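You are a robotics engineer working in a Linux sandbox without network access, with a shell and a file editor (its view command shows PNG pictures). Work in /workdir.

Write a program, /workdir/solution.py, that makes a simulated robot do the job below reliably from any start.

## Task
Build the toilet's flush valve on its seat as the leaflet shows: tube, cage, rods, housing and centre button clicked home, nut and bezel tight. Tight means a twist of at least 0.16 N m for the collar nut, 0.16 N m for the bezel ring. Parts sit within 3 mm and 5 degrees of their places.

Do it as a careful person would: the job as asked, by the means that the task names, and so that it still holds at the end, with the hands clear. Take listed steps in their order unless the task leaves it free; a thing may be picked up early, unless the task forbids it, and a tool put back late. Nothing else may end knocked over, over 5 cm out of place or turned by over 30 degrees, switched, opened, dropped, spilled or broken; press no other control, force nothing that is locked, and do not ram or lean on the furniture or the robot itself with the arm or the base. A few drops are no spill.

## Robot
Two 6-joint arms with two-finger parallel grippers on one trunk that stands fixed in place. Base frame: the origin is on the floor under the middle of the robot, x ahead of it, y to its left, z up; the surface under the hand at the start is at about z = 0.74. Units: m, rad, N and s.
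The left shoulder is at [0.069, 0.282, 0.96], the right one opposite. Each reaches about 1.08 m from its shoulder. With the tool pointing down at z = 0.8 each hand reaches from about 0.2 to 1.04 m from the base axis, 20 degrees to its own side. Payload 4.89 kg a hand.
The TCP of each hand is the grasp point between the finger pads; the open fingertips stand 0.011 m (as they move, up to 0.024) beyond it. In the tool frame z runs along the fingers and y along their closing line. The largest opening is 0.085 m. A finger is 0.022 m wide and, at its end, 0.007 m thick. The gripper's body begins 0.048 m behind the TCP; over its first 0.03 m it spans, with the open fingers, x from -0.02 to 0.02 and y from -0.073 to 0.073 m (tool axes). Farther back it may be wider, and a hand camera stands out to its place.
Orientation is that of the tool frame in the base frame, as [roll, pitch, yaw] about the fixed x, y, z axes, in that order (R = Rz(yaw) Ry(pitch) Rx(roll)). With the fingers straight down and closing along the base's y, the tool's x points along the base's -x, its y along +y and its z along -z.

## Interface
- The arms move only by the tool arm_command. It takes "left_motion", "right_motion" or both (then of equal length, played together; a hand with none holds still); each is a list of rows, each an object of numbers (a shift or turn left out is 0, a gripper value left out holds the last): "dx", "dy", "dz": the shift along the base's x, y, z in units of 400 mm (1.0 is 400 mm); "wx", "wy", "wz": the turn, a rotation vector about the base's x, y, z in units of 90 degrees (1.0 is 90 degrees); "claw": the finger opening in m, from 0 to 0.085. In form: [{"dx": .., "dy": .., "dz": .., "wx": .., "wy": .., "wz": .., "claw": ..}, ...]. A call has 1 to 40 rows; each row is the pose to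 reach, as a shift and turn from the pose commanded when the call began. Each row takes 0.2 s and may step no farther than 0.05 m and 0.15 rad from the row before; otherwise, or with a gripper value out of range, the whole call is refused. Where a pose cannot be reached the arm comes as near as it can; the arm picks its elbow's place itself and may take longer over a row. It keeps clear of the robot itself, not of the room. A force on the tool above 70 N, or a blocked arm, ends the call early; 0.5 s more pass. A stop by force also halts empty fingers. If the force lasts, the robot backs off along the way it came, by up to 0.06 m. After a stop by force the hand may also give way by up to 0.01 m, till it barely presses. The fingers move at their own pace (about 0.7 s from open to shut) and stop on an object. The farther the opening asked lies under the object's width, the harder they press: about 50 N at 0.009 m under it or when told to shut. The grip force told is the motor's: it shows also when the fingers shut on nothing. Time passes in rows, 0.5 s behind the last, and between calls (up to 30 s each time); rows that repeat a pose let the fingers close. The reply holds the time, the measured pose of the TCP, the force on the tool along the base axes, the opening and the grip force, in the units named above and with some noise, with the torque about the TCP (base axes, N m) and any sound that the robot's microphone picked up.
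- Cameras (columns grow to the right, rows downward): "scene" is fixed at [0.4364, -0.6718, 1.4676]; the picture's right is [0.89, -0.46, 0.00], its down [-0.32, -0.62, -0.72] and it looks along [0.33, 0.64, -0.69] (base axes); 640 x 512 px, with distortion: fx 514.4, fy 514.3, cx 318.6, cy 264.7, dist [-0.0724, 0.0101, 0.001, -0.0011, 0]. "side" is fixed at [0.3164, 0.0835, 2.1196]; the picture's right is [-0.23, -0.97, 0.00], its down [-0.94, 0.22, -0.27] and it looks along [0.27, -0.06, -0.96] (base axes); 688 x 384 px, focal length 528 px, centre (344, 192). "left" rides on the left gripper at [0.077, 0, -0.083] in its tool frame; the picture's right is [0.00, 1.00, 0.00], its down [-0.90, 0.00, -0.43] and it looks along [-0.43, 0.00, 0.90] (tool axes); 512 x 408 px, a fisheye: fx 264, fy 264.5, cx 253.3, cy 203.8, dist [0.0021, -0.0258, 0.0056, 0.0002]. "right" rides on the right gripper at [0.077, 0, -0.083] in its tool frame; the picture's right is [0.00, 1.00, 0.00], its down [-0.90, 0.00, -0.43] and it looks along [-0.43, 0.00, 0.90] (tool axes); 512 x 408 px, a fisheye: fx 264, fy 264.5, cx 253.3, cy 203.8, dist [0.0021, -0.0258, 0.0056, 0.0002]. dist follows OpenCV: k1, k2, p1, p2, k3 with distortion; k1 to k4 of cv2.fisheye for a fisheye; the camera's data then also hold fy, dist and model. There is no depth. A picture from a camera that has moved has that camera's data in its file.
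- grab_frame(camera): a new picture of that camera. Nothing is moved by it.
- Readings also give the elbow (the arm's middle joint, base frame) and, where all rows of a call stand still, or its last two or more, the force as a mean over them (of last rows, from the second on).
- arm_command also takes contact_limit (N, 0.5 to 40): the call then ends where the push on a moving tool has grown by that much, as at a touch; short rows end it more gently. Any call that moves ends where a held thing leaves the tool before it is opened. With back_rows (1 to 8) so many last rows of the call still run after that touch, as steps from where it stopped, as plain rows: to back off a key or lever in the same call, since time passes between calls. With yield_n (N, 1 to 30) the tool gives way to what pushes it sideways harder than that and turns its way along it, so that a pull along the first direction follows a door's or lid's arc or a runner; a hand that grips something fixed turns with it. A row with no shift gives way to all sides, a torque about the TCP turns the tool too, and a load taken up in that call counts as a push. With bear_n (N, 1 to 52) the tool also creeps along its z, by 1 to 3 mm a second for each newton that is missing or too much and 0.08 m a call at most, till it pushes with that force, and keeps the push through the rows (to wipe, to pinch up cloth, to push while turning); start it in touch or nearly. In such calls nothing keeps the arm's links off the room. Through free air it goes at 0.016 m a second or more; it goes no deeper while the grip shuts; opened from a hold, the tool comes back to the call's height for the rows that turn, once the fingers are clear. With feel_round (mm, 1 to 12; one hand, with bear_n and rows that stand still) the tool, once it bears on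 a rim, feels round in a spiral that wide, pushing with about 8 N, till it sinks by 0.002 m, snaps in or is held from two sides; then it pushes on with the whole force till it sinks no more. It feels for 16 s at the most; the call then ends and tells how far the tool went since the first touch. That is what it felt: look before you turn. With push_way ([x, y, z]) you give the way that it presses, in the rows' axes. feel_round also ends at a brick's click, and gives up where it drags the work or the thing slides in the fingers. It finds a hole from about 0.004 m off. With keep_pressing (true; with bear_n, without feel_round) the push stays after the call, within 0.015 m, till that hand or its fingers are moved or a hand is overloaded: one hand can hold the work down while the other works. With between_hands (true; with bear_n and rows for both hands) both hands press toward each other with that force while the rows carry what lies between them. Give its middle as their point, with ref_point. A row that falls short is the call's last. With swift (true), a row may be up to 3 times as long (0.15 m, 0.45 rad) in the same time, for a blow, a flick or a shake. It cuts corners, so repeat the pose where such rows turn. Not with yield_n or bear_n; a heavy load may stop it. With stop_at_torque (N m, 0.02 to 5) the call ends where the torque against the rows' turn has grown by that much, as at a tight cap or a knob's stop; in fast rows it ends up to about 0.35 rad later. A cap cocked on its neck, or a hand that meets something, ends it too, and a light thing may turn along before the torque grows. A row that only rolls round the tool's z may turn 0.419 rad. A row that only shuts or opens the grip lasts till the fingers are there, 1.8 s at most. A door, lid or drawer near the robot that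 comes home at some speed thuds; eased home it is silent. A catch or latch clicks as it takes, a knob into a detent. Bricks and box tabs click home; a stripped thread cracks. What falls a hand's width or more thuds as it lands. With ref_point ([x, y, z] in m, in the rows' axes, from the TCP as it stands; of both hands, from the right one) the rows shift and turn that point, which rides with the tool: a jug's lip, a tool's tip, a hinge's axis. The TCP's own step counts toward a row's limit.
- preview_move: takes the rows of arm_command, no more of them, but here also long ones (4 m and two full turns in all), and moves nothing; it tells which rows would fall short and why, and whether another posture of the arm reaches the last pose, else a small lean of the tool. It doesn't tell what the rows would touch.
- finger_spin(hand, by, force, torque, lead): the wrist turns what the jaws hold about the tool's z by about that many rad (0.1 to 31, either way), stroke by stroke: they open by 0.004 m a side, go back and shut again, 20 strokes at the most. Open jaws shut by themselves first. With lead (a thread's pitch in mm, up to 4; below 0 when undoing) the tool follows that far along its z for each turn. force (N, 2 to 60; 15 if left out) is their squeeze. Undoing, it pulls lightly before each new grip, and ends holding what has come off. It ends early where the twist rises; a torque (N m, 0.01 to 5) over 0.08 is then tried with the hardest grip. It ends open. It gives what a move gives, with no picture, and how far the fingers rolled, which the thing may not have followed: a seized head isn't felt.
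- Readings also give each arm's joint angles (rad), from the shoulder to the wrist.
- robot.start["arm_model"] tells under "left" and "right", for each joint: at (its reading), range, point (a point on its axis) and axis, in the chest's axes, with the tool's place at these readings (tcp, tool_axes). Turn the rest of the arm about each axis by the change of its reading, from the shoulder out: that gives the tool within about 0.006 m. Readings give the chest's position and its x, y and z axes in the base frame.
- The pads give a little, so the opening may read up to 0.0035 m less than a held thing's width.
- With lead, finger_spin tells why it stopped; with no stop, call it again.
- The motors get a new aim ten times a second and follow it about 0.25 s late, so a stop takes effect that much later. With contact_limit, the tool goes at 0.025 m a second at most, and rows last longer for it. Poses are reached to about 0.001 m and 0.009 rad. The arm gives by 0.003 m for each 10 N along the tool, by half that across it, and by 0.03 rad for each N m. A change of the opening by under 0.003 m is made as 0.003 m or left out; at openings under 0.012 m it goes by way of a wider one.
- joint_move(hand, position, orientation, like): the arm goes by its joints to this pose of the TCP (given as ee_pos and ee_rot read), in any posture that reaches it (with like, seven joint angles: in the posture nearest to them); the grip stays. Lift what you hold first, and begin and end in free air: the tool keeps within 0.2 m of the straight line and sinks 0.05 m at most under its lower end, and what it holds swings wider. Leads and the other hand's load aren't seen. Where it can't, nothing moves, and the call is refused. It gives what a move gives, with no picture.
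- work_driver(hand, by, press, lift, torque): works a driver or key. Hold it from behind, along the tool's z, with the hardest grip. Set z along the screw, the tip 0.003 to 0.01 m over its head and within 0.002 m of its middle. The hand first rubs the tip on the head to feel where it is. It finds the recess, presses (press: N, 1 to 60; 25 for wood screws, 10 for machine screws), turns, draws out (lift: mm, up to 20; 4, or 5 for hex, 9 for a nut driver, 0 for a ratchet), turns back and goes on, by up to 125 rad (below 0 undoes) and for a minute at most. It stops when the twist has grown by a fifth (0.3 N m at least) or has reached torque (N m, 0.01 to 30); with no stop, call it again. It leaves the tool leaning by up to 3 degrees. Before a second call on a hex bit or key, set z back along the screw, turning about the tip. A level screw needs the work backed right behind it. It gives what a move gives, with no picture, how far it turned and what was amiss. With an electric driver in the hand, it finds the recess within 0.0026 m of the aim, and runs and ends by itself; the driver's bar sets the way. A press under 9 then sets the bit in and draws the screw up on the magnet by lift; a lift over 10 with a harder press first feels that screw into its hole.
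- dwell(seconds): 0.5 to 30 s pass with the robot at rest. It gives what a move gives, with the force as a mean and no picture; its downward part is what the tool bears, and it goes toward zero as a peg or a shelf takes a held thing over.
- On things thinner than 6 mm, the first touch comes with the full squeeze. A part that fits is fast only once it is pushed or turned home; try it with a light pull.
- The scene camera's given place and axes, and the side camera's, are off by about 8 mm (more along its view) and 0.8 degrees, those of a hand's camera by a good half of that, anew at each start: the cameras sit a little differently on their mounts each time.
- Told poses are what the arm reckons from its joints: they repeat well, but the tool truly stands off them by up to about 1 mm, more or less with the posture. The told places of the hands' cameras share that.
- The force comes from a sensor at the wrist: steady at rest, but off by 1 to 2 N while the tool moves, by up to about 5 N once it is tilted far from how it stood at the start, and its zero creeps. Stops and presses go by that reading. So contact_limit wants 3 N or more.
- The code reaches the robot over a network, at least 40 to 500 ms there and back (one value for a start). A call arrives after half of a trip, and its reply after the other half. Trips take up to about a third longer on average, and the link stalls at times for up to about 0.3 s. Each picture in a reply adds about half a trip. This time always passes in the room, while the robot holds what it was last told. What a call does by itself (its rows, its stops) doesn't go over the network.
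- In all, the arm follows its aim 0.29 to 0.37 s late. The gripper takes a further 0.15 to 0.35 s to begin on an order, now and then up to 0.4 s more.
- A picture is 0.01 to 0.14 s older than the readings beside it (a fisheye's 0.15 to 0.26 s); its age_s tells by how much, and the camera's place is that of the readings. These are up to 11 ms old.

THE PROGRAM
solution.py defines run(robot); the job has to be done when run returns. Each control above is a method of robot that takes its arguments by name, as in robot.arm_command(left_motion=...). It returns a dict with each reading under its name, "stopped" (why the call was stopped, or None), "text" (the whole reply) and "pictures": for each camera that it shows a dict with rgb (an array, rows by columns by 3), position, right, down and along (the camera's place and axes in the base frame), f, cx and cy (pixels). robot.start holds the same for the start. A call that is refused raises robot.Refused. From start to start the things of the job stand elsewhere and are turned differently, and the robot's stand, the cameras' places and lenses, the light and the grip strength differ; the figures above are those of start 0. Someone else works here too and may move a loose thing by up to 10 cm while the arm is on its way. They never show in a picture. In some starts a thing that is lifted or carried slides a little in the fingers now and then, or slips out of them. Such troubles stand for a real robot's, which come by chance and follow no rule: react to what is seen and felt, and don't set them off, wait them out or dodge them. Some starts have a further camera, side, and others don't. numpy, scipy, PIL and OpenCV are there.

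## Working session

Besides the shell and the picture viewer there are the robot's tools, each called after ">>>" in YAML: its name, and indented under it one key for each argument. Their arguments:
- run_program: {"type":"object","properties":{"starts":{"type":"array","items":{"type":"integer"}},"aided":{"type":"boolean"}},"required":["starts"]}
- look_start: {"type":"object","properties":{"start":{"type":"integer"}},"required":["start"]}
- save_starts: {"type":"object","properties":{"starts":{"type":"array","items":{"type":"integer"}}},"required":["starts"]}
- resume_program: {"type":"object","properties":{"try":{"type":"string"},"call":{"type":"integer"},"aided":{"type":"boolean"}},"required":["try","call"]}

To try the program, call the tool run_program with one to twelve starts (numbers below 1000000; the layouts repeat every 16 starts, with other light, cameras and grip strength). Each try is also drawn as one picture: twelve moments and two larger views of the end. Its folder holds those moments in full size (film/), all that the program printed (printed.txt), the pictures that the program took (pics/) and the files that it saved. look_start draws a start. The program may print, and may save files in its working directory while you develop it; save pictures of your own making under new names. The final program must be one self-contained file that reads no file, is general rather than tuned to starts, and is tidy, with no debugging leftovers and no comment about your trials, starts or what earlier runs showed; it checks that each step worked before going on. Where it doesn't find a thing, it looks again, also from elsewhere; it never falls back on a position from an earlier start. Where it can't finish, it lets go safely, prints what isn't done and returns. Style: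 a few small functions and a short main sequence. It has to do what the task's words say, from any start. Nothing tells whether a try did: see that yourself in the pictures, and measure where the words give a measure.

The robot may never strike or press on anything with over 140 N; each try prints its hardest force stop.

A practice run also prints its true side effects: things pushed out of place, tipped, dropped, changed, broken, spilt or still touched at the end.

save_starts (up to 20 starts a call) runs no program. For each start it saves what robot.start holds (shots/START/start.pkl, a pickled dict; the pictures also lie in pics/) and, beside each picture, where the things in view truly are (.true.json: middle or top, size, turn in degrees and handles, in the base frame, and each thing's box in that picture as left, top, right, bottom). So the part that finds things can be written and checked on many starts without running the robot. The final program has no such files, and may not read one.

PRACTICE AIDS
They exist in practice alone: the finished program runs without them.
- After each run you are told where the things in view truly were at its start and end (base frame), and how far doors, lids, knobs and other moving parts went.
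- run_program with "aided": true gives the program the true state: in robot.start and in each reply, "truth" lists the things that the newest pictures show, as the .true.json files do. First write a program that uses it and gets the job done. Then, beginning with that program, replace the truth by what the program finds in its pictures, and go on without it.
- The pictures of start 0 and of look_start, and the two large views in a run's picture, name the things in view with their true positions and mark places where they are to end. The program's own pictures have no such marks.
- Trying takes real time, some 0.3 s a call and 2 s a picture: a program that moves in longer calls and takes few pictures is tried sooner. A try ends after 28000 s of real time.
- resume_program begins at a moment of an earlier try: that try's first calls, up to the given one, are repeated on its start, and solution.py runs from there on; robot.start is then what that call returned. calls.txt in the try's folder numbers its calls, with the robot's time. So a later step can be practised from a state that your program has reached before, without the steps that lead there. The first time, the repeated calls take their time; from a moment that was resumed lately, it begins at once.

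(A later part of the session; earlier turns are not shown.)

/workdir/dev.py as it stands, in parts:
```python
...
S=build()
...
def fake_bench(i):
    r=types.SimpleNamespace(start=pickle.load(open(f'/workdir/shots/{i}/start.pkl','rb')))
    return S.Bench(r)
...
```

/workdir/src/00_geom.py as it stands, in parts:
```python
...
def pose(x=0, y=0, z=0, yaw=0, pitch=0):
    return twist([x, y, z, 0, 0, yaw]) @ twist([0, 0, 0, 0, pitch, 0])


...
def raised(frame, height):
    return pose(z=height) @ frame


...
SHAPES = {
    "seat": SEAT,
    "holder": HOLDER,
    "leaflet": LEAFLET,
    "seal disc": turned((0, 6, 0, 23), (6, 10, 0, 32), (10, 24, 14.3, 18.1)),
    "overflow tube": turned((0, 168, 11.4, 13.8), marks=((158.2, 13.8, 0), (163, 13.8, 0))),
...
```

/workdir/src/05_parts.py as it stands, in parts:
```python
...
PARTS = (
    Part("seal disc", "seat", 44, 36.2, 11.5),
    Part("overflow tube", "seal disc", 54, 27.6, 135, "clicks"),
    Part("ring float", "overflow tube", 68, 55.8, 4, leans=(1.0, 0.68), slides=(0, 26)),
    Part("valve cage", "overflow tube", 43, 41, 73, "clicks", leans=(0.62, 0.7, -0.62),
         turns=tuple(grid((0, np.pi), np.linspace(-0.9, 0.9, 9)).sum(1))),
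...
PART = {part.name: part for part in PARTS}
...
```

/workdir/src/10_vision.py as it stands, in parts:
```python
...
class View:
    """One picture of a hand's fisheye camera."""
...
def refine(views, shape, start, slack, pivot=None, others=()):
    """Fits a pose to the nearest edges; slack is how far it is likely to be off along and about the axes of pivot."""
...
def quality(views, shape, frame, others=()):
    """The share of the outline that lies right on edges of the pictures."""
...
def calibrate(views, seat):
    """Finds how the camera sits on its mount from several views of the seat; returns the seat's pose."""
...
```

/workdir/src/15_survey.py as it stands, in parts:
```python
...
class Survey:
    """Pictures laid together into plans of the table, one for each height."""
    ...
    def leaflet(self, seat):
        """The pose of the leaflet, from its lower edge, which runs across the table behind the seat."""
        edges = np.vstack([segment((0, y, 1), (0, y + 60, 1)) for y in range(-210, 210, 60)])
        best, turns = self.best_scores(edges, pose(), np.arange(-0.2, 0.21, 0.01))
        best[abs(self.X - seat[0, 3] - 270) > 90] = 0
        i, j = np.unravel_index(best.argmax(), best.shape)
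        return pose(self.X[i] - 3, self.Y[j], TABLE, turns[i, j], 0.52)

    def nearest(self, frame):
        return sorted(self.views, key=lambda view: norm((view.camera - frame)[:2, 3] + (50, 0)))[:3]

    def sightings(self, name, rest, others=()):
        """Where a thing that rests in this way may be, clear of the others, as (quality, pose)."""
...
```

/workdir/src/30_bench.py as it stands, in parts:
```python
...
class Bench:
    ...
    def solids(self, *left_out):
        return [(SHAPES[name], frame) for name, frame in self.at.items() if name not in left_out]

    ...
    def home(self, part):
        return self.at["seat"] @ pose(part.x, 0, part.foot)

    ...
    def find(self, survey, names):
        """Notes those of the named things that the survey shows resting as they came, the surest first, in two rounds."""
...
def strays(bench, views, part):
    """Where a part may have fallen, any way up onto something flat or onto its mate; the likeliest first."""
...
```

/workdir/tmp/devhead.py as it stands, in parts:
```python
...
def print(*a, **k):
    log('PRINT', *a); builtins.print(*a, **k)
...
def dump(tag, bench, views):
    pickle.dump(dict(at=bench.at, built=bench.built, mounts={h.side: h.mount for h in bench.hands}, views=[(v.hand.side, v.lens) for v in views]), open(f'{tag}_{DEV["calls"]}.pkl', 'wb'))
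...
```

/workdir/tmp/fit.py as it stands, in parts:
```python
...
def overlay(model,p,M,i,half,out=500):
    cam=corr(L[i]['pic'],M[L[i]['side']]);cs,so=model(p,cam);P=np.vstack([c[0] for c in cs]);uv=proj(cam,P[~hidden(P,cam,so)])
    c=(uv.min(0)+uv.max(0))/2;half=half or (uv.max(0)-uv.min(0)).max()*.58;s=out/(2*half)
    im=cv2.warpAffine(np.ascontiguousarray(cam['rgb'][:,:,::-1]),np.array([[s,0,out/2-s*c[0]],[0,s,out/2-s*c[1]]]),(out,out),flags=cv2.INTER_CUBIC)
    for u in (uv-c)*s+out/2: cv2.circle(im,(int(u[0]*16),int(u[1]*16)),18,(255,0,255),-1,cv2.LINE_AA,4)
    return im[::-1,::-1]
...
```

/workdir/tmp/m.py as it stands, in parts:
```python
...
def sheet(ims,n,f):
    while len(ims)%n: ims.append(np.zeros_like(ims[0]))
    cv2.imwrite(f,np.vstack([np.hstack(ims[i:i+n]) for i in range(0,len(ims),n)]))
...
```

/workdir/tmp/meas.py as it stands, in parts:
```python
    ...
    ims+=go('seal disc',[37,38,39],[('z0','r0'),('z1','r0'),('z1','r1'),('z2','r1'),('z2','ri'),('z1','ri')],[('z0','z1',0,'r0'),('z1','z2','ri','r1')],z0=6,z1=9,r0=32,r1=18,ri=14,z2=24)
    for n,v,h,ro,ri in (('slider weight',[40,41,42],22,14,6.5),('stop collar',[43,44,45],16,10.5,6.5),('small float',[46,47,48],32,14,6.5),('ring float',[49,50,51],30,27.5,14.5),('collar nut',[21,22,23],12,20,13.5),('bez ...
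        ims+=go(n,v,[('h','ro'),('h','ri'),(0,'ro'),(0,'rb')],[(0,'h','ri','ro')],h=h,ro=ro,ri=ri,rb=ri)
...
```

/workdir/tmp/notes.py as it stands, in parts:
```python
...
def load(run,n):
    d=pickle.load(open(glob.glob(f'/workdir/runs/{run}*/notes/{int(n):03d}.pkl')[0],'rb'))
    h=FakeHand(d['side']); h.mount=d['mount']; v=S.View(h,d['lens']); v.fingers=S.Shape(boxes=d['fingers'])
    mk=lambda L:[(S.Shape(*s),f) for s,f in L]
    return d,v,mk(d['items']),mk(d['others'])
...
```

```bash
cd /workdir && cat tmp/mkfinal.py; sed -n 440,480p runs/034_start76/calls.txt | cut -c1-260; wc -l src/*
```

```text
import glob,re,ast,builtins
src=''.join(open(f).read() for f in sorted(glob.glob('/workdir/src/*.py')))
src=re.sub(r'def check\(bench, hand, part\):\n(    .*\n)+\n\n','',src)
src=re.sub(r'(?m)^ *(say|note|checkpoint|brief|dump|dev_drop|check)\(.*\n','',src)
src=re.sub(r'(?m)^ *(if )?DEV\[.*\n','',src)
src=src.replace('    robot = Spy(robot)\n','')
open('/workdir/solution.py','w').write(src)
tree=ast.parse(src)
defined={n.name for n in ast.walk(tree) if isinstance(n,(ast.FunctionDef,ast.ClassDef))}|{n.id for n in ast.walk(tree) if isinstance(n,ast.Name) and isinstance(n.ctx,ast.Store)}|{a.arg for a in ast.walk(tree) if isinstance(a,ast.arg)}|{(a.asname or a.name) for a in ast.walk(tree) if isinstance(a,ast.alias)}|{h.name for h in ast.walk(tree) if isinstance(h,ast.ExceptHandler)}
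used={n.id for n in ast.walk(tree) if isinstance(n,ast.Name) and isinstance(n.ctx,ast.Load)}
attrs={n.attr for n in ast.walk(tree) if isinstance(n,ast.Attribute) and isinstance(n.ctx,ast.Load)}
print('undefined',used-defined-set(dir(builtins)))
print('unused',defined-used-attrs-{None})
for f in ast.walk(tree):
    if isinstance(f,ast.FunctionDef):
        st={n.id for n in ast.walk(f) if isinstance(n,ast.Name) and isinstance(n.ctx,ast.Store)}|{a.arg for a in f.args.args}
        ld={n.id for n in ast.walk(f) if isinstance(n,ast.Name) and isinstance(n.ctx,ast.Load)}
        if st-ld-{'_','self'}: print('  unused in',f.name,st-ld-{'_','self'})
print(len(src.split('\n')),'lines; longest',max(map(len,src.split('\n'))), 'over 130:',sum(len(l)>130 for l in src.split('\n')))
440 1417.7 s grab_frame
441 1422.1 s arm_command
442 1422.1 s grab_frame
443 1425.8 s arm_command
444 1425.8 s grab_frame
445 1429.2 s arm_command
446 1429.3 s grab_frame
447 1448.3 s arm_command
448 1455.3 s arm_command
449 1455.3 s grab_frame
450 1462.0 s arm_command
451 1462.0 s grab_frame
452 1468.8 s arm_command
453 1468.9 s grab_frame
454 1485.0 s arm_command
455 1485.1 s grab_frame
456 1490.1 s arm_command
457 1490.2 s grab_frame
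458 1495.2 s arm_command
459 1495.3 s grab_frame
460 1511.2 s arm_command
461 1517.8 s arm_command
462 1517.9 s grab_frame
463 1523.9 s arm_command
464 1524.1 s grab_frame
465 1529.5 s arm_command
466 1529.6 s grab_frame
467 1547.8 s arm_command
468 1551.0 s arm_command
469 1552.3 s arm_command
470 1560.5 s arm_command
471 1566.9 s arm_command
472 1567.0 s grab_frame
473 1570.4 s arm_command
474 1570.5 s grab_frame
475 1573.9 s arm_command
476 1574.0 s grab_frame
477 1578.4 s arm_command
478 1578.4 s grab_frame
479 1582.0 s arm_command
480 1582.1 s grab_frame
  275 src/00_geom.py
   58 src/05_parts.py
  182 src/10_vision.py
  143 src/15_survey.py
  189 src/20_hand.py
  215 src/30_bench.py
  155 src/40_plan.py
  332 src/50_job.py
 1549 total
```

```bash
cd /workdir && cat tmp/devhead.py; cat tmp/c71.py; cat runs/034_start76/pics/324_right.json; ls runs/034_start76/pics | grep -v -E "png$" | head; python - <<'E'
from PIL import Image, ImageDraw
names=['319_right','324_right','326_right','330_right','339_left','345_left','370_left','402_left','404_left','406_left','409_right','411_right']
W=Image.new('RGB',(512*4,408*3))
for i,n in enumerate(names):
    im=Image.open(f'/workdir/runs/034_start76/pics/{n}.png').convert('RGB'); ImageDraw.Draw(im).text((5,5),n,fill=(255,255,0))
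    W.paste(im,(512*(i%4),408*(i//4)))
W.save('/workdir/tmp/a.png')
E
```

```text
# ---- development only
import pickle, os, json, time
np.set_printoptions(suppress=True, precision=2, linewidth=200)
DEV = dict(fails=0, n=0, calls=0, verbose=False, robot=None)
import builtins
def log(*a):
    with open('log.txt', 'a') as f: builtins.print(f"[{DEV['calls']}]", *a, file=f)
def print(*a, **k):
    log('PRINT', *a); builtins.print(*a, **k)
def say(*a):
    log(*[np.round(x, 2) if isinstance(x, (np.ndarray, float, np.floating)) else x for x in a])
def summary(): pass
def note(kind, name, view, items, others=(), **info):
    DEV['n'] += 1
    if 'tilt' in info: info['tilt'] = np.round(1000 * info['tilt'])
    log(f"#{DEV['n']} {kind} {name}", *[f"{k}={np.round(v, 2)}" for k, v in info.items()])
    os.makedirs('notes', exist_ok=True)
    names = {id(s): n for n, s in SHAPES.items()}
    pickle.dump(dict(kind=kind, name=name, lens=view.lens, side=view.hand.side, mount=view.hand.mount, fingers=view.fingers.boxes,
                     items=[((s.rings, s.boxes, s.marks), f) for s, f in items], others=[((s.rings, s.boxes, s.marks), f) for s, f in others], info=info),
                open(f"notes/{DEV['n']:03d}.pkl", 'wb'))
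class Spy:
    def __init__(self, robot): self._r = robot; self.start = robot.start; self.Refused = robot.Refused
    def __getattr__(self, name):
        def call(**kw):
            DEV['calls'] += 1
            r = getattr(self._r, name)(**kw)
            opts = {k: v for k, v in kw.items() if not k.endswith('_motion')}
            with open('replies.txt', 'a') as f: f.write(f"=== {DEV['calls']} {name} {opts}\n{r['text']}\n")
            DEV['last'] = r
            for l in re.findall('heard.*|.*left the tool.*|.*force on the tool (?!changed).*|.*blocked.*|.*short.*', r['text']): log('  >>', l[:150])
            return r
        return call
def checkpoint(bench, tag, **extra):
    pickle.dump(dict(at=bench.at, built=bench.built, mounts=[h.mount for h in bench.hands], clicks=[h.clicks for h in bench.hands], places=getattr(bench, 'places', None), calls=DEV['calls'], extra=extra), open(f'state_{DEV["calls"]}.pkl', 'wb'))
    log('CHECKPOINT', tag)
def restore(robot, path):
    st = pickle.load(open(path, 'rb'))
    run_dir = os.path.dirname(path); start = int(run_dir.split('start')[-1]) % 16
    if 'arm_model' not in robot.start or 'left_ee_pos' not in robot.start:
        first = pickle.load(open(f'/workdir/shots/{start}/start.pkl', 'rb'))
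        robot.start = {**first, **robot.dwell(seconds=0.5)}
    bench = Bench(robot); bench.at, bench.built = st['at'], st['built']
    for h, m in zip(bench.hands, st['mounts']): h.mount = m
    for h, c in zip(bench.hands, st.get('clicks', (0, 0))): h.clicks = c
    bench.places = st.get('places')
    DEV['calls'] += st['calls']
    return bench, st['extra']
def brief(hand):
    r = hand.reply; lines = [l for l in r['text'].split('\n') if not re.match(r'(left|right)[_ ]|chest|clock', l)]
    say(hand.pose[:3, 3], 'F', hand.force, 'gap', hand.gap, r[hand.side + '_grip_force'], ' | '.join(lines)[:500])
def truths(robot, *names):
    seen = {}
    for cam in ('scene', 'side', 'left', 'right'):
        try: r = robot.grab_frame(camera=cam)
        except robot.Refused: continue
        t = r.get('truth'); t = t.get('things', t) if isinstance(t, dict) else t
        for x in t or []: seen[x['name']] = x
        if all(n in seen for n in names): break
    say(" ; ".join(f"{n[:4]} {seen[n]['centre'][2]} {seen[n]['yaw']}" for n in names if n in seen))
def dump(tag, bench, views):
    pickle.dump(dict(at=bench.at, built=bench.built, mounts={h.side: h.mount for h in bench.hands}, views=[(v.hand.side, v.lens) for v in views]), open(f'{tag}_{DEV["calls"]}.pkl', 'wb'))
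def dev_drop(hand, frames):
    share = hand.load and DEV.get('drop', {}).pop(hand.load.name, None)
    if share:
        k = max(int(share * len(frames)), 1); name = hand.load.name
        log('DROP', name, 'at', np.round((frames[k - 1] @ hand.held)[:3, 3]))
        hand.load = None
        hand.send(frames[:k + 4], hand.gap + 9, max(k - 2, 0))
        raise Failed(f"the {name} was dropped on purpose")
import sys,os; sys.path.insert(0,'/workdir')
from dev import *
np.set_printoptions(suppress=True,precision=2,linewidth=200)
S.say=S.note=S.dump=lambda *a,**k:None
D='/workdir/runs/032_start71'
b=fake_bench(7); hands={h.side:h for h in b.hands}
for h in b.hands: h.gap=85
def V(lo,hi):
    out=[]
    for f in sorted(glob.glob(D+'/pics/*.png')):
        n=int(os.path.basename(f)[:3])
        if lo<=n<=hi and n:
            p=json.load(open(f[:-3]+'json')); p['rgb']=cv2.imread(f)[...,::-1].copy(); out.append(S.View(hands[f.split('_')[-1][:-4]],p))
    return out
if not os.path.exists('/workdir/tmp/c71.pkl'):
    views=V(1,67); seat=max(S.Survey(views[:1]).sightings('seat',S.pose()),key=lambda e:e[0])[1]
    for s in hands: seat=S.calibrate([v for v in views[1:] if v.hand.side==s],seat)
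    if seat[1,0]<0: seat=seat@S.pose(yaw=np.pi)
    b.at['seat']=seat; sv=S.Survey([v for v in views[1:] if 990<v.tool[2,3]<1040]); b.at['leaflet']=sv.leaflet(seat); b.find(sv,S.SHAPES)
    spots=[f[:2,3] for n,f in b.at.items() if n!='leaflet']; places=[(a+c)/2 for a,c in S.itertools.combinations_with_replacement(spots,2)]
    pickle.dump((b.at,[h.mount for h in b.hands],places),open('/workdir/tmp/c71.pkl','wb'))
b.at,m,b.places=pickle.load(open('/workdir/tmp/c71.pkl','rb'))
for h,x in zip(b.hands,m): h.mount=x
for p in S.PARTS[:3]: b.at[p.name]=b.home(p); b.built.append(p.name)
b.at.pop('valve cage'); cage=S.PART['valve cage']
mid=lambda f:(f@S.pose(z=46))[:3,3]
if __name__=='__main__':
    ims=[]
    for lo,hi in ((127,152),(156,160),(274,298),(301,305)):
        views=V(lo,hi); t=time.time(); r=S.strays(b,views,cage)
        print(lo,round(time.time()-t),[(round(float(q),2),f[:3,2],np.round(mid(f))) for q,f in r[:4]])
        v=S.Survey(views).nearest(r[0][1])[0]; ims.append(overlay(v,[(cage.shape,r[0][1])],3,80,b.solids()))
    sheet(ims,4,'/workdir/tmp/a.png')
{"position": [0.6159, -0.0454, 1.0912], "right": [0.7079, 0.7063, -0.0055], "down": [0.6383, -0.6364, 0.4331], "along": [0.3024, -0.3101, -0.9013], "f": 264.0, "cx": 253.3, "cy": 203.8, "fy": 264.5, "dist": [0.0021, -0.0258, 0.0056, 0.0002], "model": "fisheye", "age_s": 0.234}000_left.json
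000_right.json
000_scene.json
000_side.json
004_left.json
007_left.json
010_left.json
013_left.json
015_left.json
019_left.json
```

View /workdir/tmp/a.png

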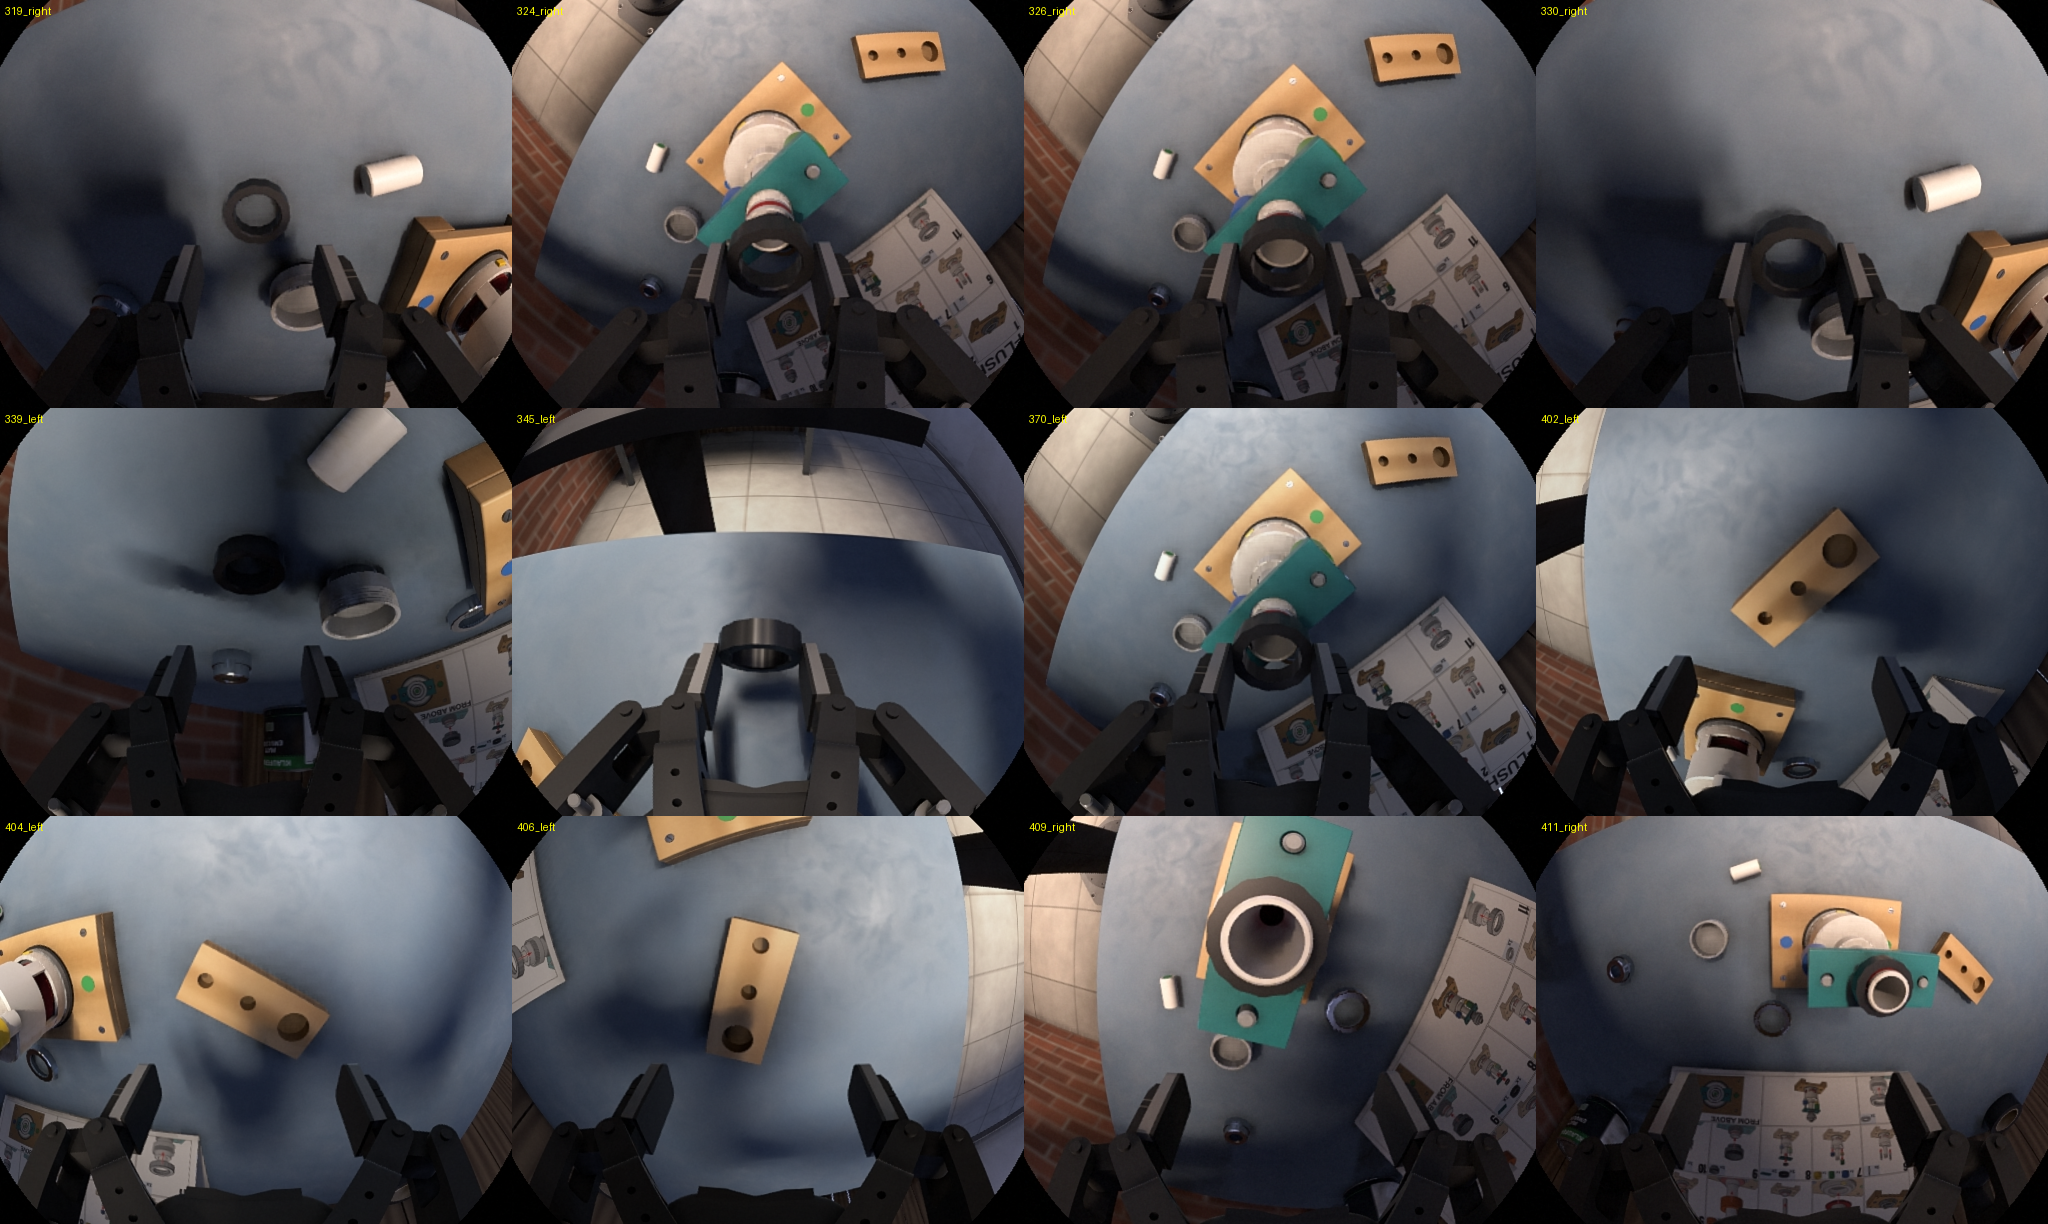

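```bash
cd /workdir && cat dev.py | head -80; cat > tmp/c76.py <<'E'
import sys,os; sys.path.insert(0,'/workdir')
from dev import *
np.set_printoptions(suppress=True,precision=2,linewidth=200)
S.say=S.note=S.dump=lambda *a,**k:None
D='/workdir/runs/034_start76'
b=fake_bench(12); hands={h.side:h for h in b.hands}
for h in b.hands: h.gap=85
def V(lo,hi):
    out=[]
    for f in sorted(glob.glob(D+'/pics/*.png')):
        n=int(os.path.basename(f)[:3])
        if lo<=n<=hi and n:
            p=json.load(open(f[:-3]+'json')); p['rgb']=cv2.imread(f)[...,::-1].copy(); out.append(S.View(hands[f.split('_')[-1][:-4]],p))
    return out
if not os.path.exists('/workdir/tmp/c76.pkl'):
    views=V(1,68); seat=max(S.Survey(views[:1]).sightings('seat',S.pose()),key=lambda e:e[0])[1]
    for s in hands: seat=S.calibrate([v for v in views[1:] if v.hand.side==s],seat)
    if seat[1,0]<0: seat=seat@S.pose(yaw=np.pi)
    b.at['seat']=seat; sv=S.Survey([v for v in views[1:] if 990<v.tool[2,3]<1040]); b.at['leaflet']=sv.leaflet(seat); b.find(sv,S.SHAPES)
    spots=[f[:2,3] for n,f in b.at.items() if n!='leaflet']; places=[(a+c)/2 for a,c in S.itertools.combinations_with_replacement(spots,2)]
    pickle.dump((b.at,[h.mount for h in b.hands],places),open('/workdir/tmp/c76.pkl','wb'))
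b.at,m,b.places=pickle.load(open('/workdir/tmp/c76.pkl','rb'))
for h,x in zip(b.hands,m): h.mount=x
for p in S.PARTS[:10]: b.at[p.name]=b.home(p); b.built.append(p.name)
b.at.pop('collar nut'); nut=S.PART['collar nut']
if __name__=='__main__':
    print('home',b.home(nut)[:3,3],'way',nut.way)
    ims=[]
    for lo,hi in ((375,398),(402,406),(409,413),(417,421),(424,450),(453,457),(460,464),(467,471)):
        views=V(lo,hi); t=time.time(); r=S.strays(b,views,nut)
        print(lo,round(time.time()-t),[(round(float(q),2),f[:3,2],np.round(f[:3,3])) for q,f in r[:5]])
        print('    on mate',[(int(round(f[2,3]-b.home(nut)[2,3])),round(float(q),2)) for q,f in r if np.linalg.norm((f-b.home(nut))[:2,3])<1])
E
python tmp/c76.py
```

```text
"""offline helpers"""
import glob, pickle, json, time, types, sys
def build(parts=None):
    src=''.join(open(f).read() for f in sorted(glob.glob('/workdir/src/*.py')))
    m=types.ModuleType('sol'); sys.modules['sol']=m; exec(compile(src,'sol','exec'),m.__dict__); return m
S=build()
import numpy as np, cv2
class FakeHand:
    def __init__(s,side): s.side=side; s.mount=np.eye(4); s.gap=85
def overview(i):
    hands={s:FakeHand(s) for s in('left','right')}
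    log=pickle.load(open(glob.glob(f'/workdir/runs/00[67]_start{i}/overview.pkl')[0],'rb'))
    return hands,[S.View(hands[s],p) for s,g,p in log]
def truth(i):
    seen={}
    for f in glob.glob(f'/workdir/shots/{i}/pics/*.true.json'):
        for t in json.load(open(f))['things']: seen[(t['name'],tuple(t['centre']))]=t
    return list(seen.values())
def sheet(ims,n,f):
    ims=list(ims)
    while len(ims)%n: ims.append(np.zeros_like(ims[0]))
    cv2.imwrite(f,np.vstack([np.hstack(ims[i:i+n]) for i in range(0,len(ims),n)]))
def overlay(view,items,scale=2,crop=None,others=()):
    """items: (shape,pose); crop: half size in px round the first item"""
    im=cv2.resize(view.rgb.astype(np.uint8)[...,::-1],None,fx=scale,fy=scale,interpolation=cv2.INTER_CUBIC)
    c=None
    for k,(sh,fr) in enumerate(items):
        e=view.outline(sh,fr,[o for j,o in enumerate(items) if j!=k]+list(others))
        if len(e)==0: continue
        at=view.pixels(S.apply(fr,e[:,:3]))
        if c is None: c=(at.min(0)+at.max(0))/2
        for p in at: cv2.circle(im,tuple(int(v) for v in np.rint(((p+.5)*scale-.5)*16)),12,[(0,0,255),(255,0,255),(0,255,255),(255,255,0)][k%4],-1,cv2.LINE_AA,4)
    if crop:
        if c is None: c=np.array([256,204])
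        im=cv2.getRectSubPix(im,(2*crop*scale,2*crop*scale),tuple(float(round(v)) for v in c*scale))
    return im
_cal={}
def survey(i,run='0*'):
    """calibrated survey views of a collecting run"""
    f=sorted(glob.glob(f'/workdir/runs/{run}_start{i}/overview.pkl'))[-1]
    log=pickle.load(open(f,'rb'))
    hands={s:FakeHand(s) for s in('left','right')}
    V=[(t,S.View(hands[s],p)) for t,s,g,p in log]
    cf=f.replace('overview.pkl','cal.pkl')
    try: m,seat=pickle.load(open(cf,'rb'))
    except FileNotFoundError:
        seat0=max(S.Survey([V[0][1]]).sightings('seat',np.eye(4)),key=lambda e:e[0])[1]
        for s in hands: seat=S.calibrate([v for t,v in V if v.hand.side==s],seat0)
        m={s:hands[s].mount for s in hands}; pickle.dump((m,seat),open(cf,'wb'))
    for s in hands: hands[s].mount=m[s]
    return hands,seat,V
def truthd(i):
    return {t['name']:t for t in truth(i)}
def fake_bench(i):
    r=types.SimpleNamespace(start=pickle.load(open(f'/workdir/shots/{i}/start.pkl','rb')))
    return S.Bench(r)
SEATS={0:(720,-50),1:(570,100),2:(620,0),3:(670,100),4:(620,50),5:(620,-50),6:(670,100),7:(720,50),8:(520,50),9:(720,-50),10:(620,-100),11:(570,-50),12:(670,-100),13:(670,-50),14:(720,0),15:(570,0)}
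def first_survey(run):
    """bench (with calibrated hands, as at the first checkpoint) and the wide views of a full dev run"""
    d=glob.glob(f'/workdir/runs/{run}')[0]; start=int(d.split('start')[-1])
    st=pickle.load(open(min(glob.glob(d+'/state_*.pkl'),key=lambda f:int(f.split('_')[-1][:-4])),'rb'))
    b=fake_bench(start%16); hands={h.side:h for h in b.hands}
    for h,m in zip(b.hands,st['mounts']): h.mount=m
    fs=[f for f in sorted(glob.glob(d+'/pics/*.png')) if '/000_' not in f]
    n=sum('grab_frame' in l for l in open(d+'/calls.txt').read().split('\n')[:st['calls']]); views=[]
    for f in fs[1:n]:
        p=json.load(open(f[:-3]+'json')); p['rgb']=cv2.imread(f)[...,::-1].copy(); v=S.View(hands[f.split('_')[-1][:-4]],p)
        if v.tool[2,3]>S.TABLE+250 and v.tool[2,3]<S.TABLE+300: views.append(v)
    return b,st,views
home [ 669.92 -100.39  936.03] way 26
375 13 [(0.19, array([-0.87,  0.5 ,  0.  ]), array([690., 115., 782.])), (0.15, array([0., 0., 1.]), array([721., 157., 762.])), (0.15, array([0.56, 0.83, 0.  ]), array([ 689., -165.,  794.])), (0.14, array([-0.85,  0.52,  0.  ]), array([686.,  83., 782.])), (0.14, array([-1.  ,  0.03,  0.  ]), array([459., 104., 760.]))]
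    on mate [(8, 0.08), (9, 0.06), (6, 0.06), (21, 0.06), (20, 0.05), (18, 0.05), (12, 0.05), (22, 0.04), (16, 0.04), (10, 0.04), (14, 0.03), (15, 0.03), (24, 0.02), (4, 0.02), (0, 0.02), (2, 0.01), (26, 0.01), (3, 0.01)]
402 7 [(0.13, array([-0.04,  1.  ,  0.  ]), array([707., 110., 782.])), (0.12, array([0., 0., 1.]), array([722., 157., 762.])), (0.07, array([0., 0., 1.]), array([711., -22., 774.])), (0.06, array([-0.8,  0.6,  0. ]), array([671.,  82., 782.])), (0.06, array([-0.04,  1.  ,  0.  ]), array([686.,  -5., 760.]))]
    on mate [(0, 0.0), (2, 0.0), (3, 0.0), (4, 0.0), (6, 0.0), (8, 0.0), (9, 0.0), (10, 0.0), (12, 0.0), (14, 0.0), (15, 0.0), (16, 0.0), (18, 0.0), (20, 0.0), (21, 0.0), (22, 0.0), (24, 0.0), (26, 0.0)]
409 7 [(0.21, array([-0.8,  0.6,  0. ]), array([693.,  79., 782.])), (0.18, array([-0.84,  0.55,  0.  ]), array([685.,  66., 782.])), (0.17, array([1., 0., 0.]), array([ 615., -147.,  794.])), (0.17, array([0., 0., 1.]), array([ 670., -100.,  944.])), (0.13, array([0., 0., 1.]), array([ 691., -175.,  774.]))]
    on mate [(8, 0.17), (6, 0.11), (9, 0.1), (4, 0.09), (3, 0.07), (10, 0.07), (20, 0.06), (16, 0.05), (18, 0.05), (14, 0.05), (12, 0.05), (2, 0.05), (21, 0.04), (15, 0.04), (0, 0.03), (22, 0.03), (24, 0.02), (26, 0.01)]
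417 4 [(0.09, array([0.29, 0.96, 0.  ]), array([466.,  88., 760.])), (0.07, array([-0.23,  0.97,  0.  ]), array([535.,  51., 760.])), (0.06, array([-0.21,  0.98,  0.  ]), array([548.,  52., 760.])), (0.05, array([0., 0., 1.]), array([459., 122., 740.])), (0.04, array([0., 0., 1.]), array([531., 112., 740.]))]
    on mate [(0, 0.0), (2, 0.0), (3, 0.0), (4, 0.0), (6, 0.0), (8, 0.0), (9, 0.0), (10, 0.0), (12, 0.0), (14, 0.0), (15, 0.0), (16, 0.0), (18, 0.0), (20, 0.0), (21, 0.0), (22, 0.0), (24, 0.0), (26, 0.0)]
424 14 [(0.18, array([0., 0., 1.]), array([ 670., -100.,  944.])), (0.16, array([-0.87,  0.5 ,  0.  ]), array([700., 109., 782.])), (0.16, array([0., 0., 1.]), array([ 670., -100.,  942.])), (0.14, array([-0.9 ,  0.44,  0.  ]), array([692.,  95., 782.])), (0.13, array([0.62, 0.79, 0.  ]), array([ 701., -172.,  794.]))]
    on mate [(8, 0.18), (6, 0.16), (9, 0.13), (10, 0.11), (18, 0.1), (12, 0.09), (4, 0.09), (14, 0.08), (20, 0.08), (15, 0.08), (16, 0.07), (0, 0.07), (3, 0.06), (2, 0.06), (21, 0.05), (22, 0.04), (24, 0.02), (26, 0.01)]
453 7 [(0.11, array([0., 0., 1.]), array([721., 157., 762.])), (0.09, array([0., 0., 1.]), array([622., -20., 774.])), (0.09, array([1.  , 0.07, 0.  ]), array([688., 127., 782.])), (0.09, array([-1.  , -0.01,  0.  ]), array([637., -18., 794.])), (0.07, array([0., 0., 1.]), array([689., 140., 762.]))]
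    on mate [(0, 0.0), (2, 0.0), (3, 0.0), (4, 0.0), (6, 0.0), (8, 0.0), (9, 0.0), (10, 0.0), (12, 0.0), (14, 0.0), (15, 0.0), (16, 0.0), (18, 0.0), (20, 0.0), (21, 0.0), (22, 0.0), (24, 0.0), (26, 0.0)]
460 8 [(0.23, array([0.42, 0.91, 0.  ]), array([ 686., -159.,  794.])), (0.18, array([0., 0., 1.]), array([717., 148., 762.])), (0.17, array([-0.86,  0.51,  0.  ]), array([727.,  96., 782.])), (0.16, array([-1. ,  0.1,  0. ]), array([ 635., -146.,  794.])), (0.12, array([0.55, 0.83, 0.  ]), array([ 697., -170.,  794.]))]
    on mate [(8, 0.12), (9, 0.09), (6, 0.08), (20, 0.06), (21, 0.06), (10, 0.05), (4, 0.05), (22, 0.05), (3, 0.04), (12, 0.04), (18, 0.04), (16, 0.04), (14, 0.04), (2, 0.03), (15, 0.03), (24, 0.03), (0, 0.03), (26, 0.03)]
467 7 [(0.17, array([1.  , 0.05, 0.  ]), array([614., -63., 794.])), (0.15, array([0., 0., 1.]), array([ 670., -100.,  944.])), (0.12, array([0.58, 0.82, 0.  ]), array([ 691., -168.,  794.])), (0.12, array([0., 0., 1.]), array([ 690., -175.,  774.])), (0.11, array([0.03, 1.  , 0.  ]), array([ 632., -201.,  760.]))]
    on mate [(8, 0.15), (9, 0.08), (6, 0.08), (20, 0.07), (3, 0.07), (2, 0.07), (4, 0.06), (10, 0.05), (14, 0.05), (12, 0.05), (0, 0.04), (26, 0.04), (18, 0.03), (15, 0.03), (22, 0.02), (16, 0.02), (21, 0.02), (24, 0.01)]
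```

```bash
cd /workdir && cat > tmp/c76b.py <<'E'
import sys; sys.path.insert(0,'/workdir/tmp')
from c76 import *
ims=[]
home=b.home(nut)
for lo,hi in ((375,398),(409,413),(424,450),(467,471)):
    views=V(lo,hi); sv=S.Survey(views); g=S.raised(home,8); nv=sv.nearest(g)
    oth=b.solids()
    print(lo,'raw',[round(S.quality([v],nut.shape,g,oth),2) for v in nv])
    for h in (0,3,6,8,10,14,20,26):
        g2=S.raised(home,h)
        r=S.refine(nv,nut.shape,g2,(1.5,1.5,1.5,0.01,0.01,0),None,oth)
        print('   ',h,np.round((r-home)[:3,3],1),round(S.quality(nv,nut.shape,r,oth),2))
    for v in nv: ims.append(overlay(v,[(nut.shape,g),(S.SHAPES['overflow tube'],b.at['overflow tube'])],3,80,[o for o in b.solids('overflow tube')]))
sheet(ims,3,'/workdir/tmp/a.png')
E
python tmp/c76b.py
```

```text
375 raw [np.float64(0.57), np.float64(0.42), np.float64(0.26)]
    0 [ 0.1 -0.1 -0.4] 0.21
    3 [ 0.1 -0.8  5. ] 0.34
    6 [0.  0.6 6.7] 0.55
    8 [0.  0.6 6.7] 0.55
    10 [-0.1 -0.3  8.3] 0.47
    14 [-0.   0.6 13.4] 0.35
    20 [-0.1  0.4 18.6] 0.29
    26 [-0.1 -0.3 26.3] 0.12
409 raw [np.float64(0.22), np.float64(0.53), np.float64(0.45)]
    0 [-0.3  1.1  0.4] 0.22
    3 [-0.4 -0.1  3.6] 0.22
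    6 [0.  0.7 7. ] 0.49
    8 [-0.   0.7  7. ] 0.49
    10 [-0.   0.7  7.1] 0.49
    14 [-0.2  0.7 13.3] 0.28
    20 [-0.2  0.  19.5] 0.21
    26 [ 0.6  0.7 24.8] 0.16
424 raw [np.float64(0.29), np.float64(0.45), np.float64(0.0)]
    0 [0.3 0.6 0.4] 0.19
    3 [0.6 0.1 2.1] 0.24
    6 [0.1 0.6 7. ] 0.55
    8 [0.1 0.6 7. ] 0.56
    10 [0.1 0.7 7.1] 0.55
    14 [ 0.   0.5 13.7] 0.34
    20 [-0.   0.7 18.8] 0.24
    26 [ 0.5 -0.2 25.1] 0.08
467 raw [np.float64(0.18), np.float64(0.45), np.float64(0.33)]
    0 [ 0.2 -0.1 -1.5] 0.19
    3 [0.1 0.1 3. ] 0.23
    6 [-0.   0.4  7.2] 0.49
    8 [0.  0.2 7.4] 0.49
    10 [ 0.  -0.1  9.2] 0.21
    14 [-0.1  0.4 13.8] 0.34
    20 [-0.1 -0.2 19.7] 0.15
    26 [ 0.1  0.2 25.8] 0.11
```

View /workdir/tmp/a.png

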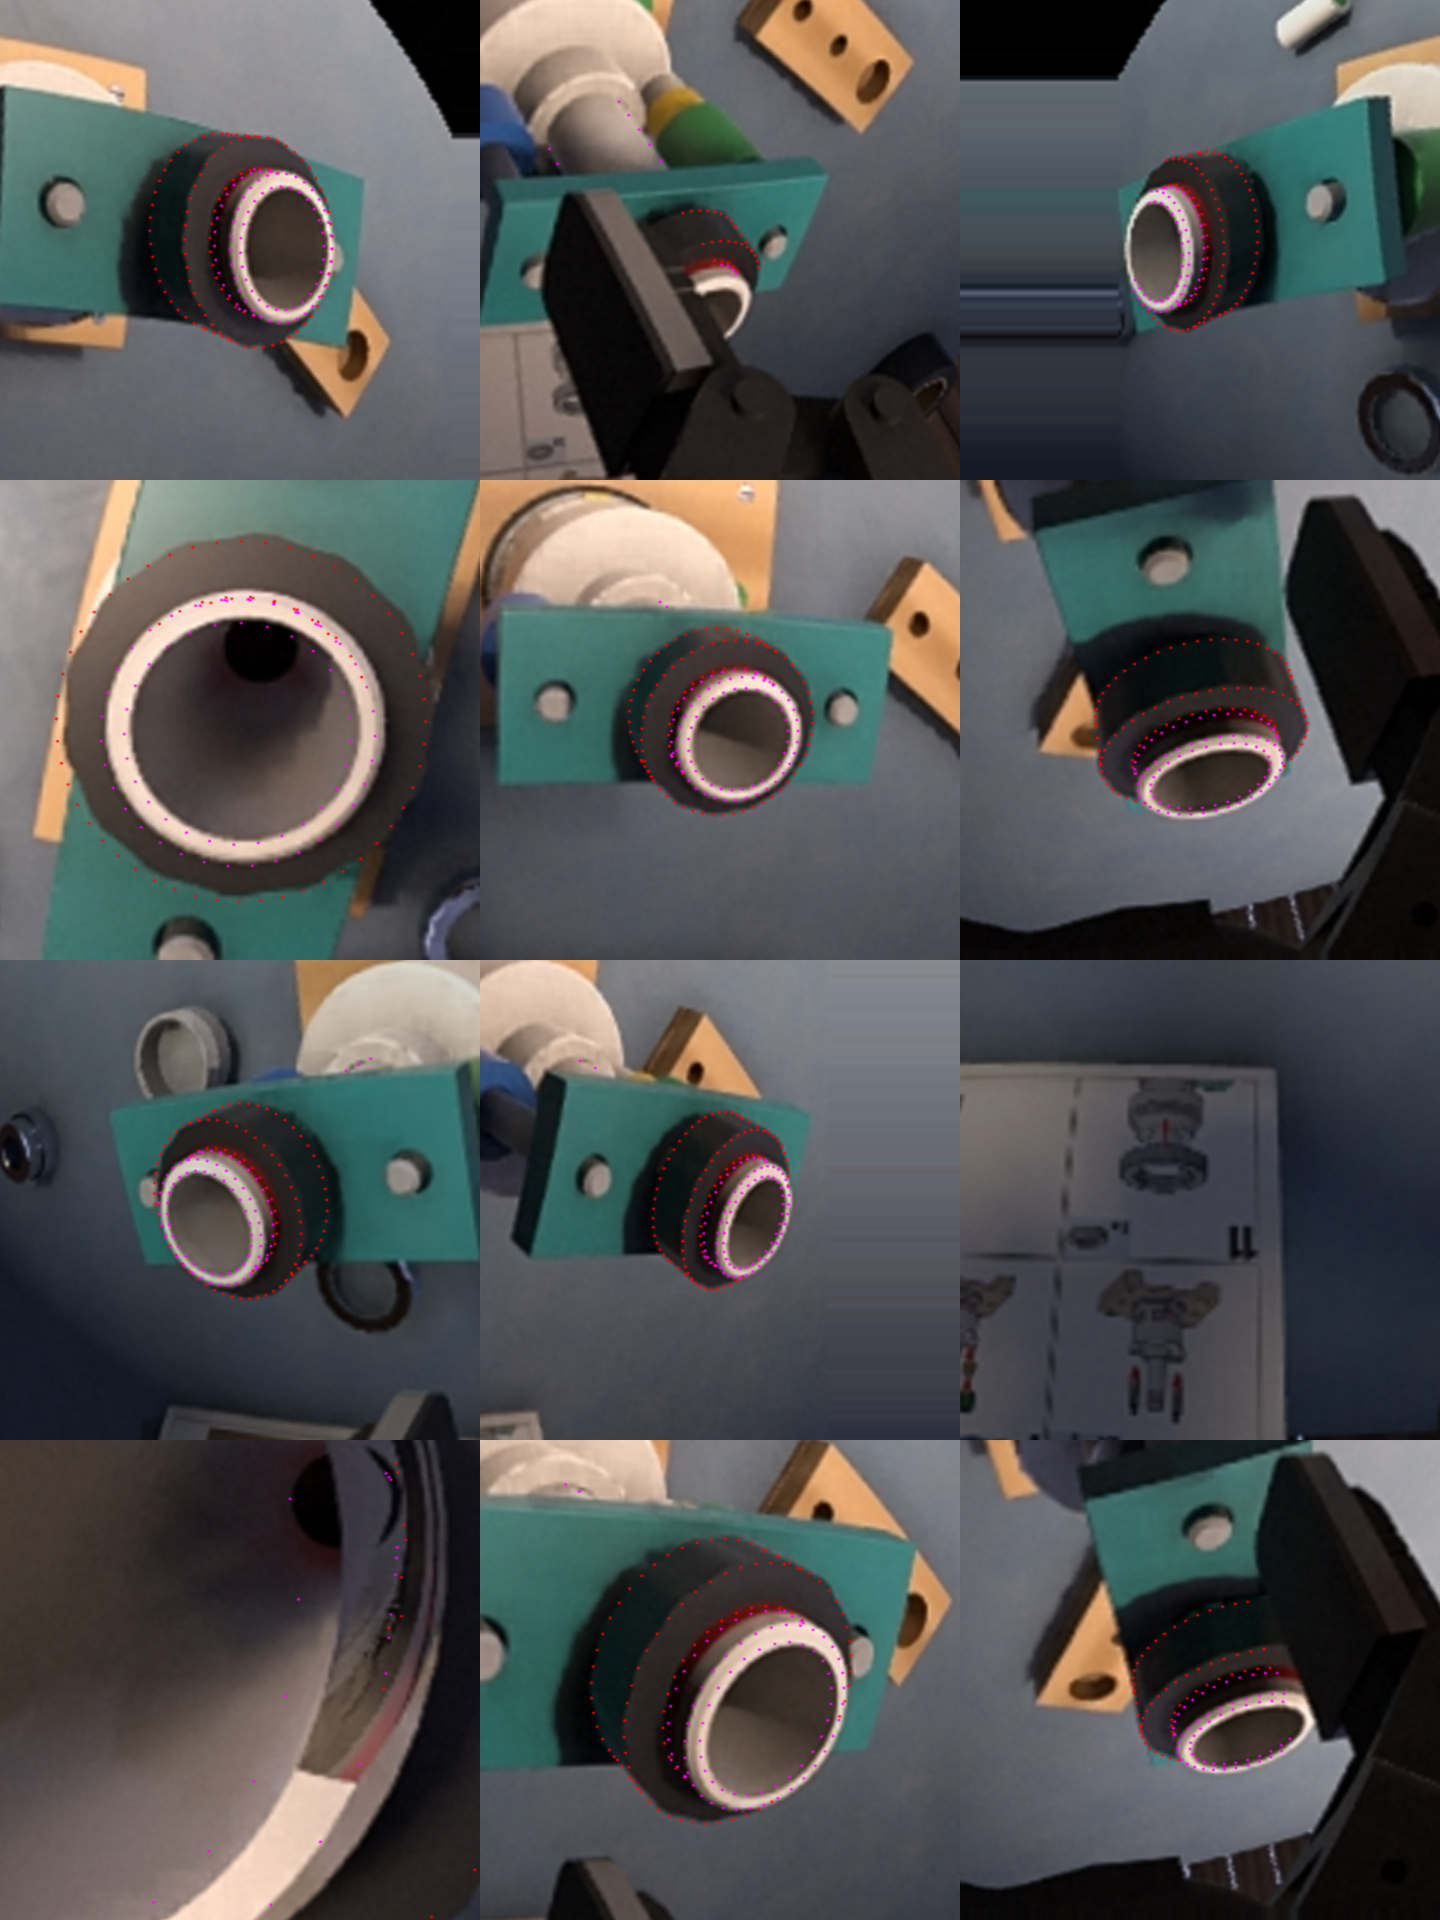

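```bash
cd /workdir && for f in runs/*/log.txt; do if grep -q "slipped" $f; then echo "== $f"; grep -B3 "slipped" $f | cut -c1-170; fi; done | head -190
```

```text
== runs/027_start23/log.txt
[100] #19 spot valve cage fit=0.58 moved=[ 1.39 -0.56  0.04]
[104]   >> heard: thud
[104]   >> stopped in row 12 (left hand): the held thing left the tool; the commanded pose is now the measured one
[104] PRINT the valve cage slipped out of the fingers; trying again
== runs/030_start32/log.txt
[303] #52 spot small float fit=0.53 moved=[ 1.54 -0.9   0.02]
[307]   >> heard: thud
[307]   >> stopped in row 20 (left hand): the held thing left the tool; the commanded pose is now the measured one
[307] PRINT Trying again: the small float slipped out of the fingers.
--
[347] #55 spot small float fit=0.62 moved=[-0.56  0.88  0.01]
[351]   >> heard: thud
[351]   >> stopped in row 18 (left hand): the held thing left the tool; the commanded pose is now the measured one
[351] PRINT Trying again: the small float slipped out of the fingers.
== runs/030_start34/log.txt
[113] ring float left lean 1.0 slide 0 to overflow tube
[116] #14 spot ring float fit=0.63 moved=[-0.9  -0.32  0.03]
[120]   >> stopped in row 7 (left hand): the held thing left the tool; the commanded pose is now the measured one
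[120] PRINT Trying again: the ring float slipped out of the fingers.
--
[285] CHECKPOINT before slider weight
[285] slider weight right lean 0.0 slide 0 to second rod
[289] #41 spot slider weight fit=0.58 moved=[-0.73 -0.17  0.01]
[292] PRINT Trying again: the slider weight slipped out of the fingers.
== runs/030_start35/log.txt
[255] #38 mate valve cage fit=0.42 moved=[-0.11 -0.56 -0.  ] tilt=[-0. -0. -2.]
[257] down [-0.33 -0.2   0.88] [0.  1.9 3.1]
[258]   >> heard: snap, pop
[258] PRINT Trying again: the second rod slipped out of the fingers.
== runs/030_start43/log.txt
[51] seal disc left lean 0.0 slide 0 to seat
[54] #1 spot seal disc fit=0.75 moved=[-0.41 -0.26  0.03]
[57]   >> stopped in row 9 (left hand): the held thing left the tool; the commanded pose is now the measured one
[57] PRINT Trying again: the seal disc slipped out of the fingers.
--
[315] #53 spot small float fit=0.65 moved=[-0.59  1.05  0.01]
[319]   >> heard: thud
[319]   >> stopped in row 19 (right hand): the held thing left the tool; the commanded pose is now the measured one
[319] PRINT Trying again: the small float slipped out of the fingers.
== runs/031_start55/log.txt
[222] #45 spot stop collar fit=0.53 moved=[-0.44  0.07  0.01]
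[226]   >> heard: thud
[226]   >> stopped in row 9 (left hand): the held thing left the tool; the commanded pose is now the measured one
[226] PRINT Trying again: the stop collar slipped out of the fingers.
== runs/031_start57/log.txt
[385] collar nut right lean 0.2 slide 0 to overflow tube
[387] #67 spot collar nut fit=0.45 moved=[-0.01  0.86  0.01]
[390]   >> stopped in row 11 (right hand): the held thing left the tool; the commanded pose is now the measured one
[390] PRINT Trying again: the collar nut slipped out of the fingers.
--
[544] #89 spot centre button fit=0.58 moved=[ 0.4   0.72 -0.01]
[548]   >> heard: thud
[548]   >> stopped in row 36 (right hand): the held thing left the tool; the commanded pose is now the measured one
[548] PRINT Trying again: the centre button slipped out of the fingers.
```

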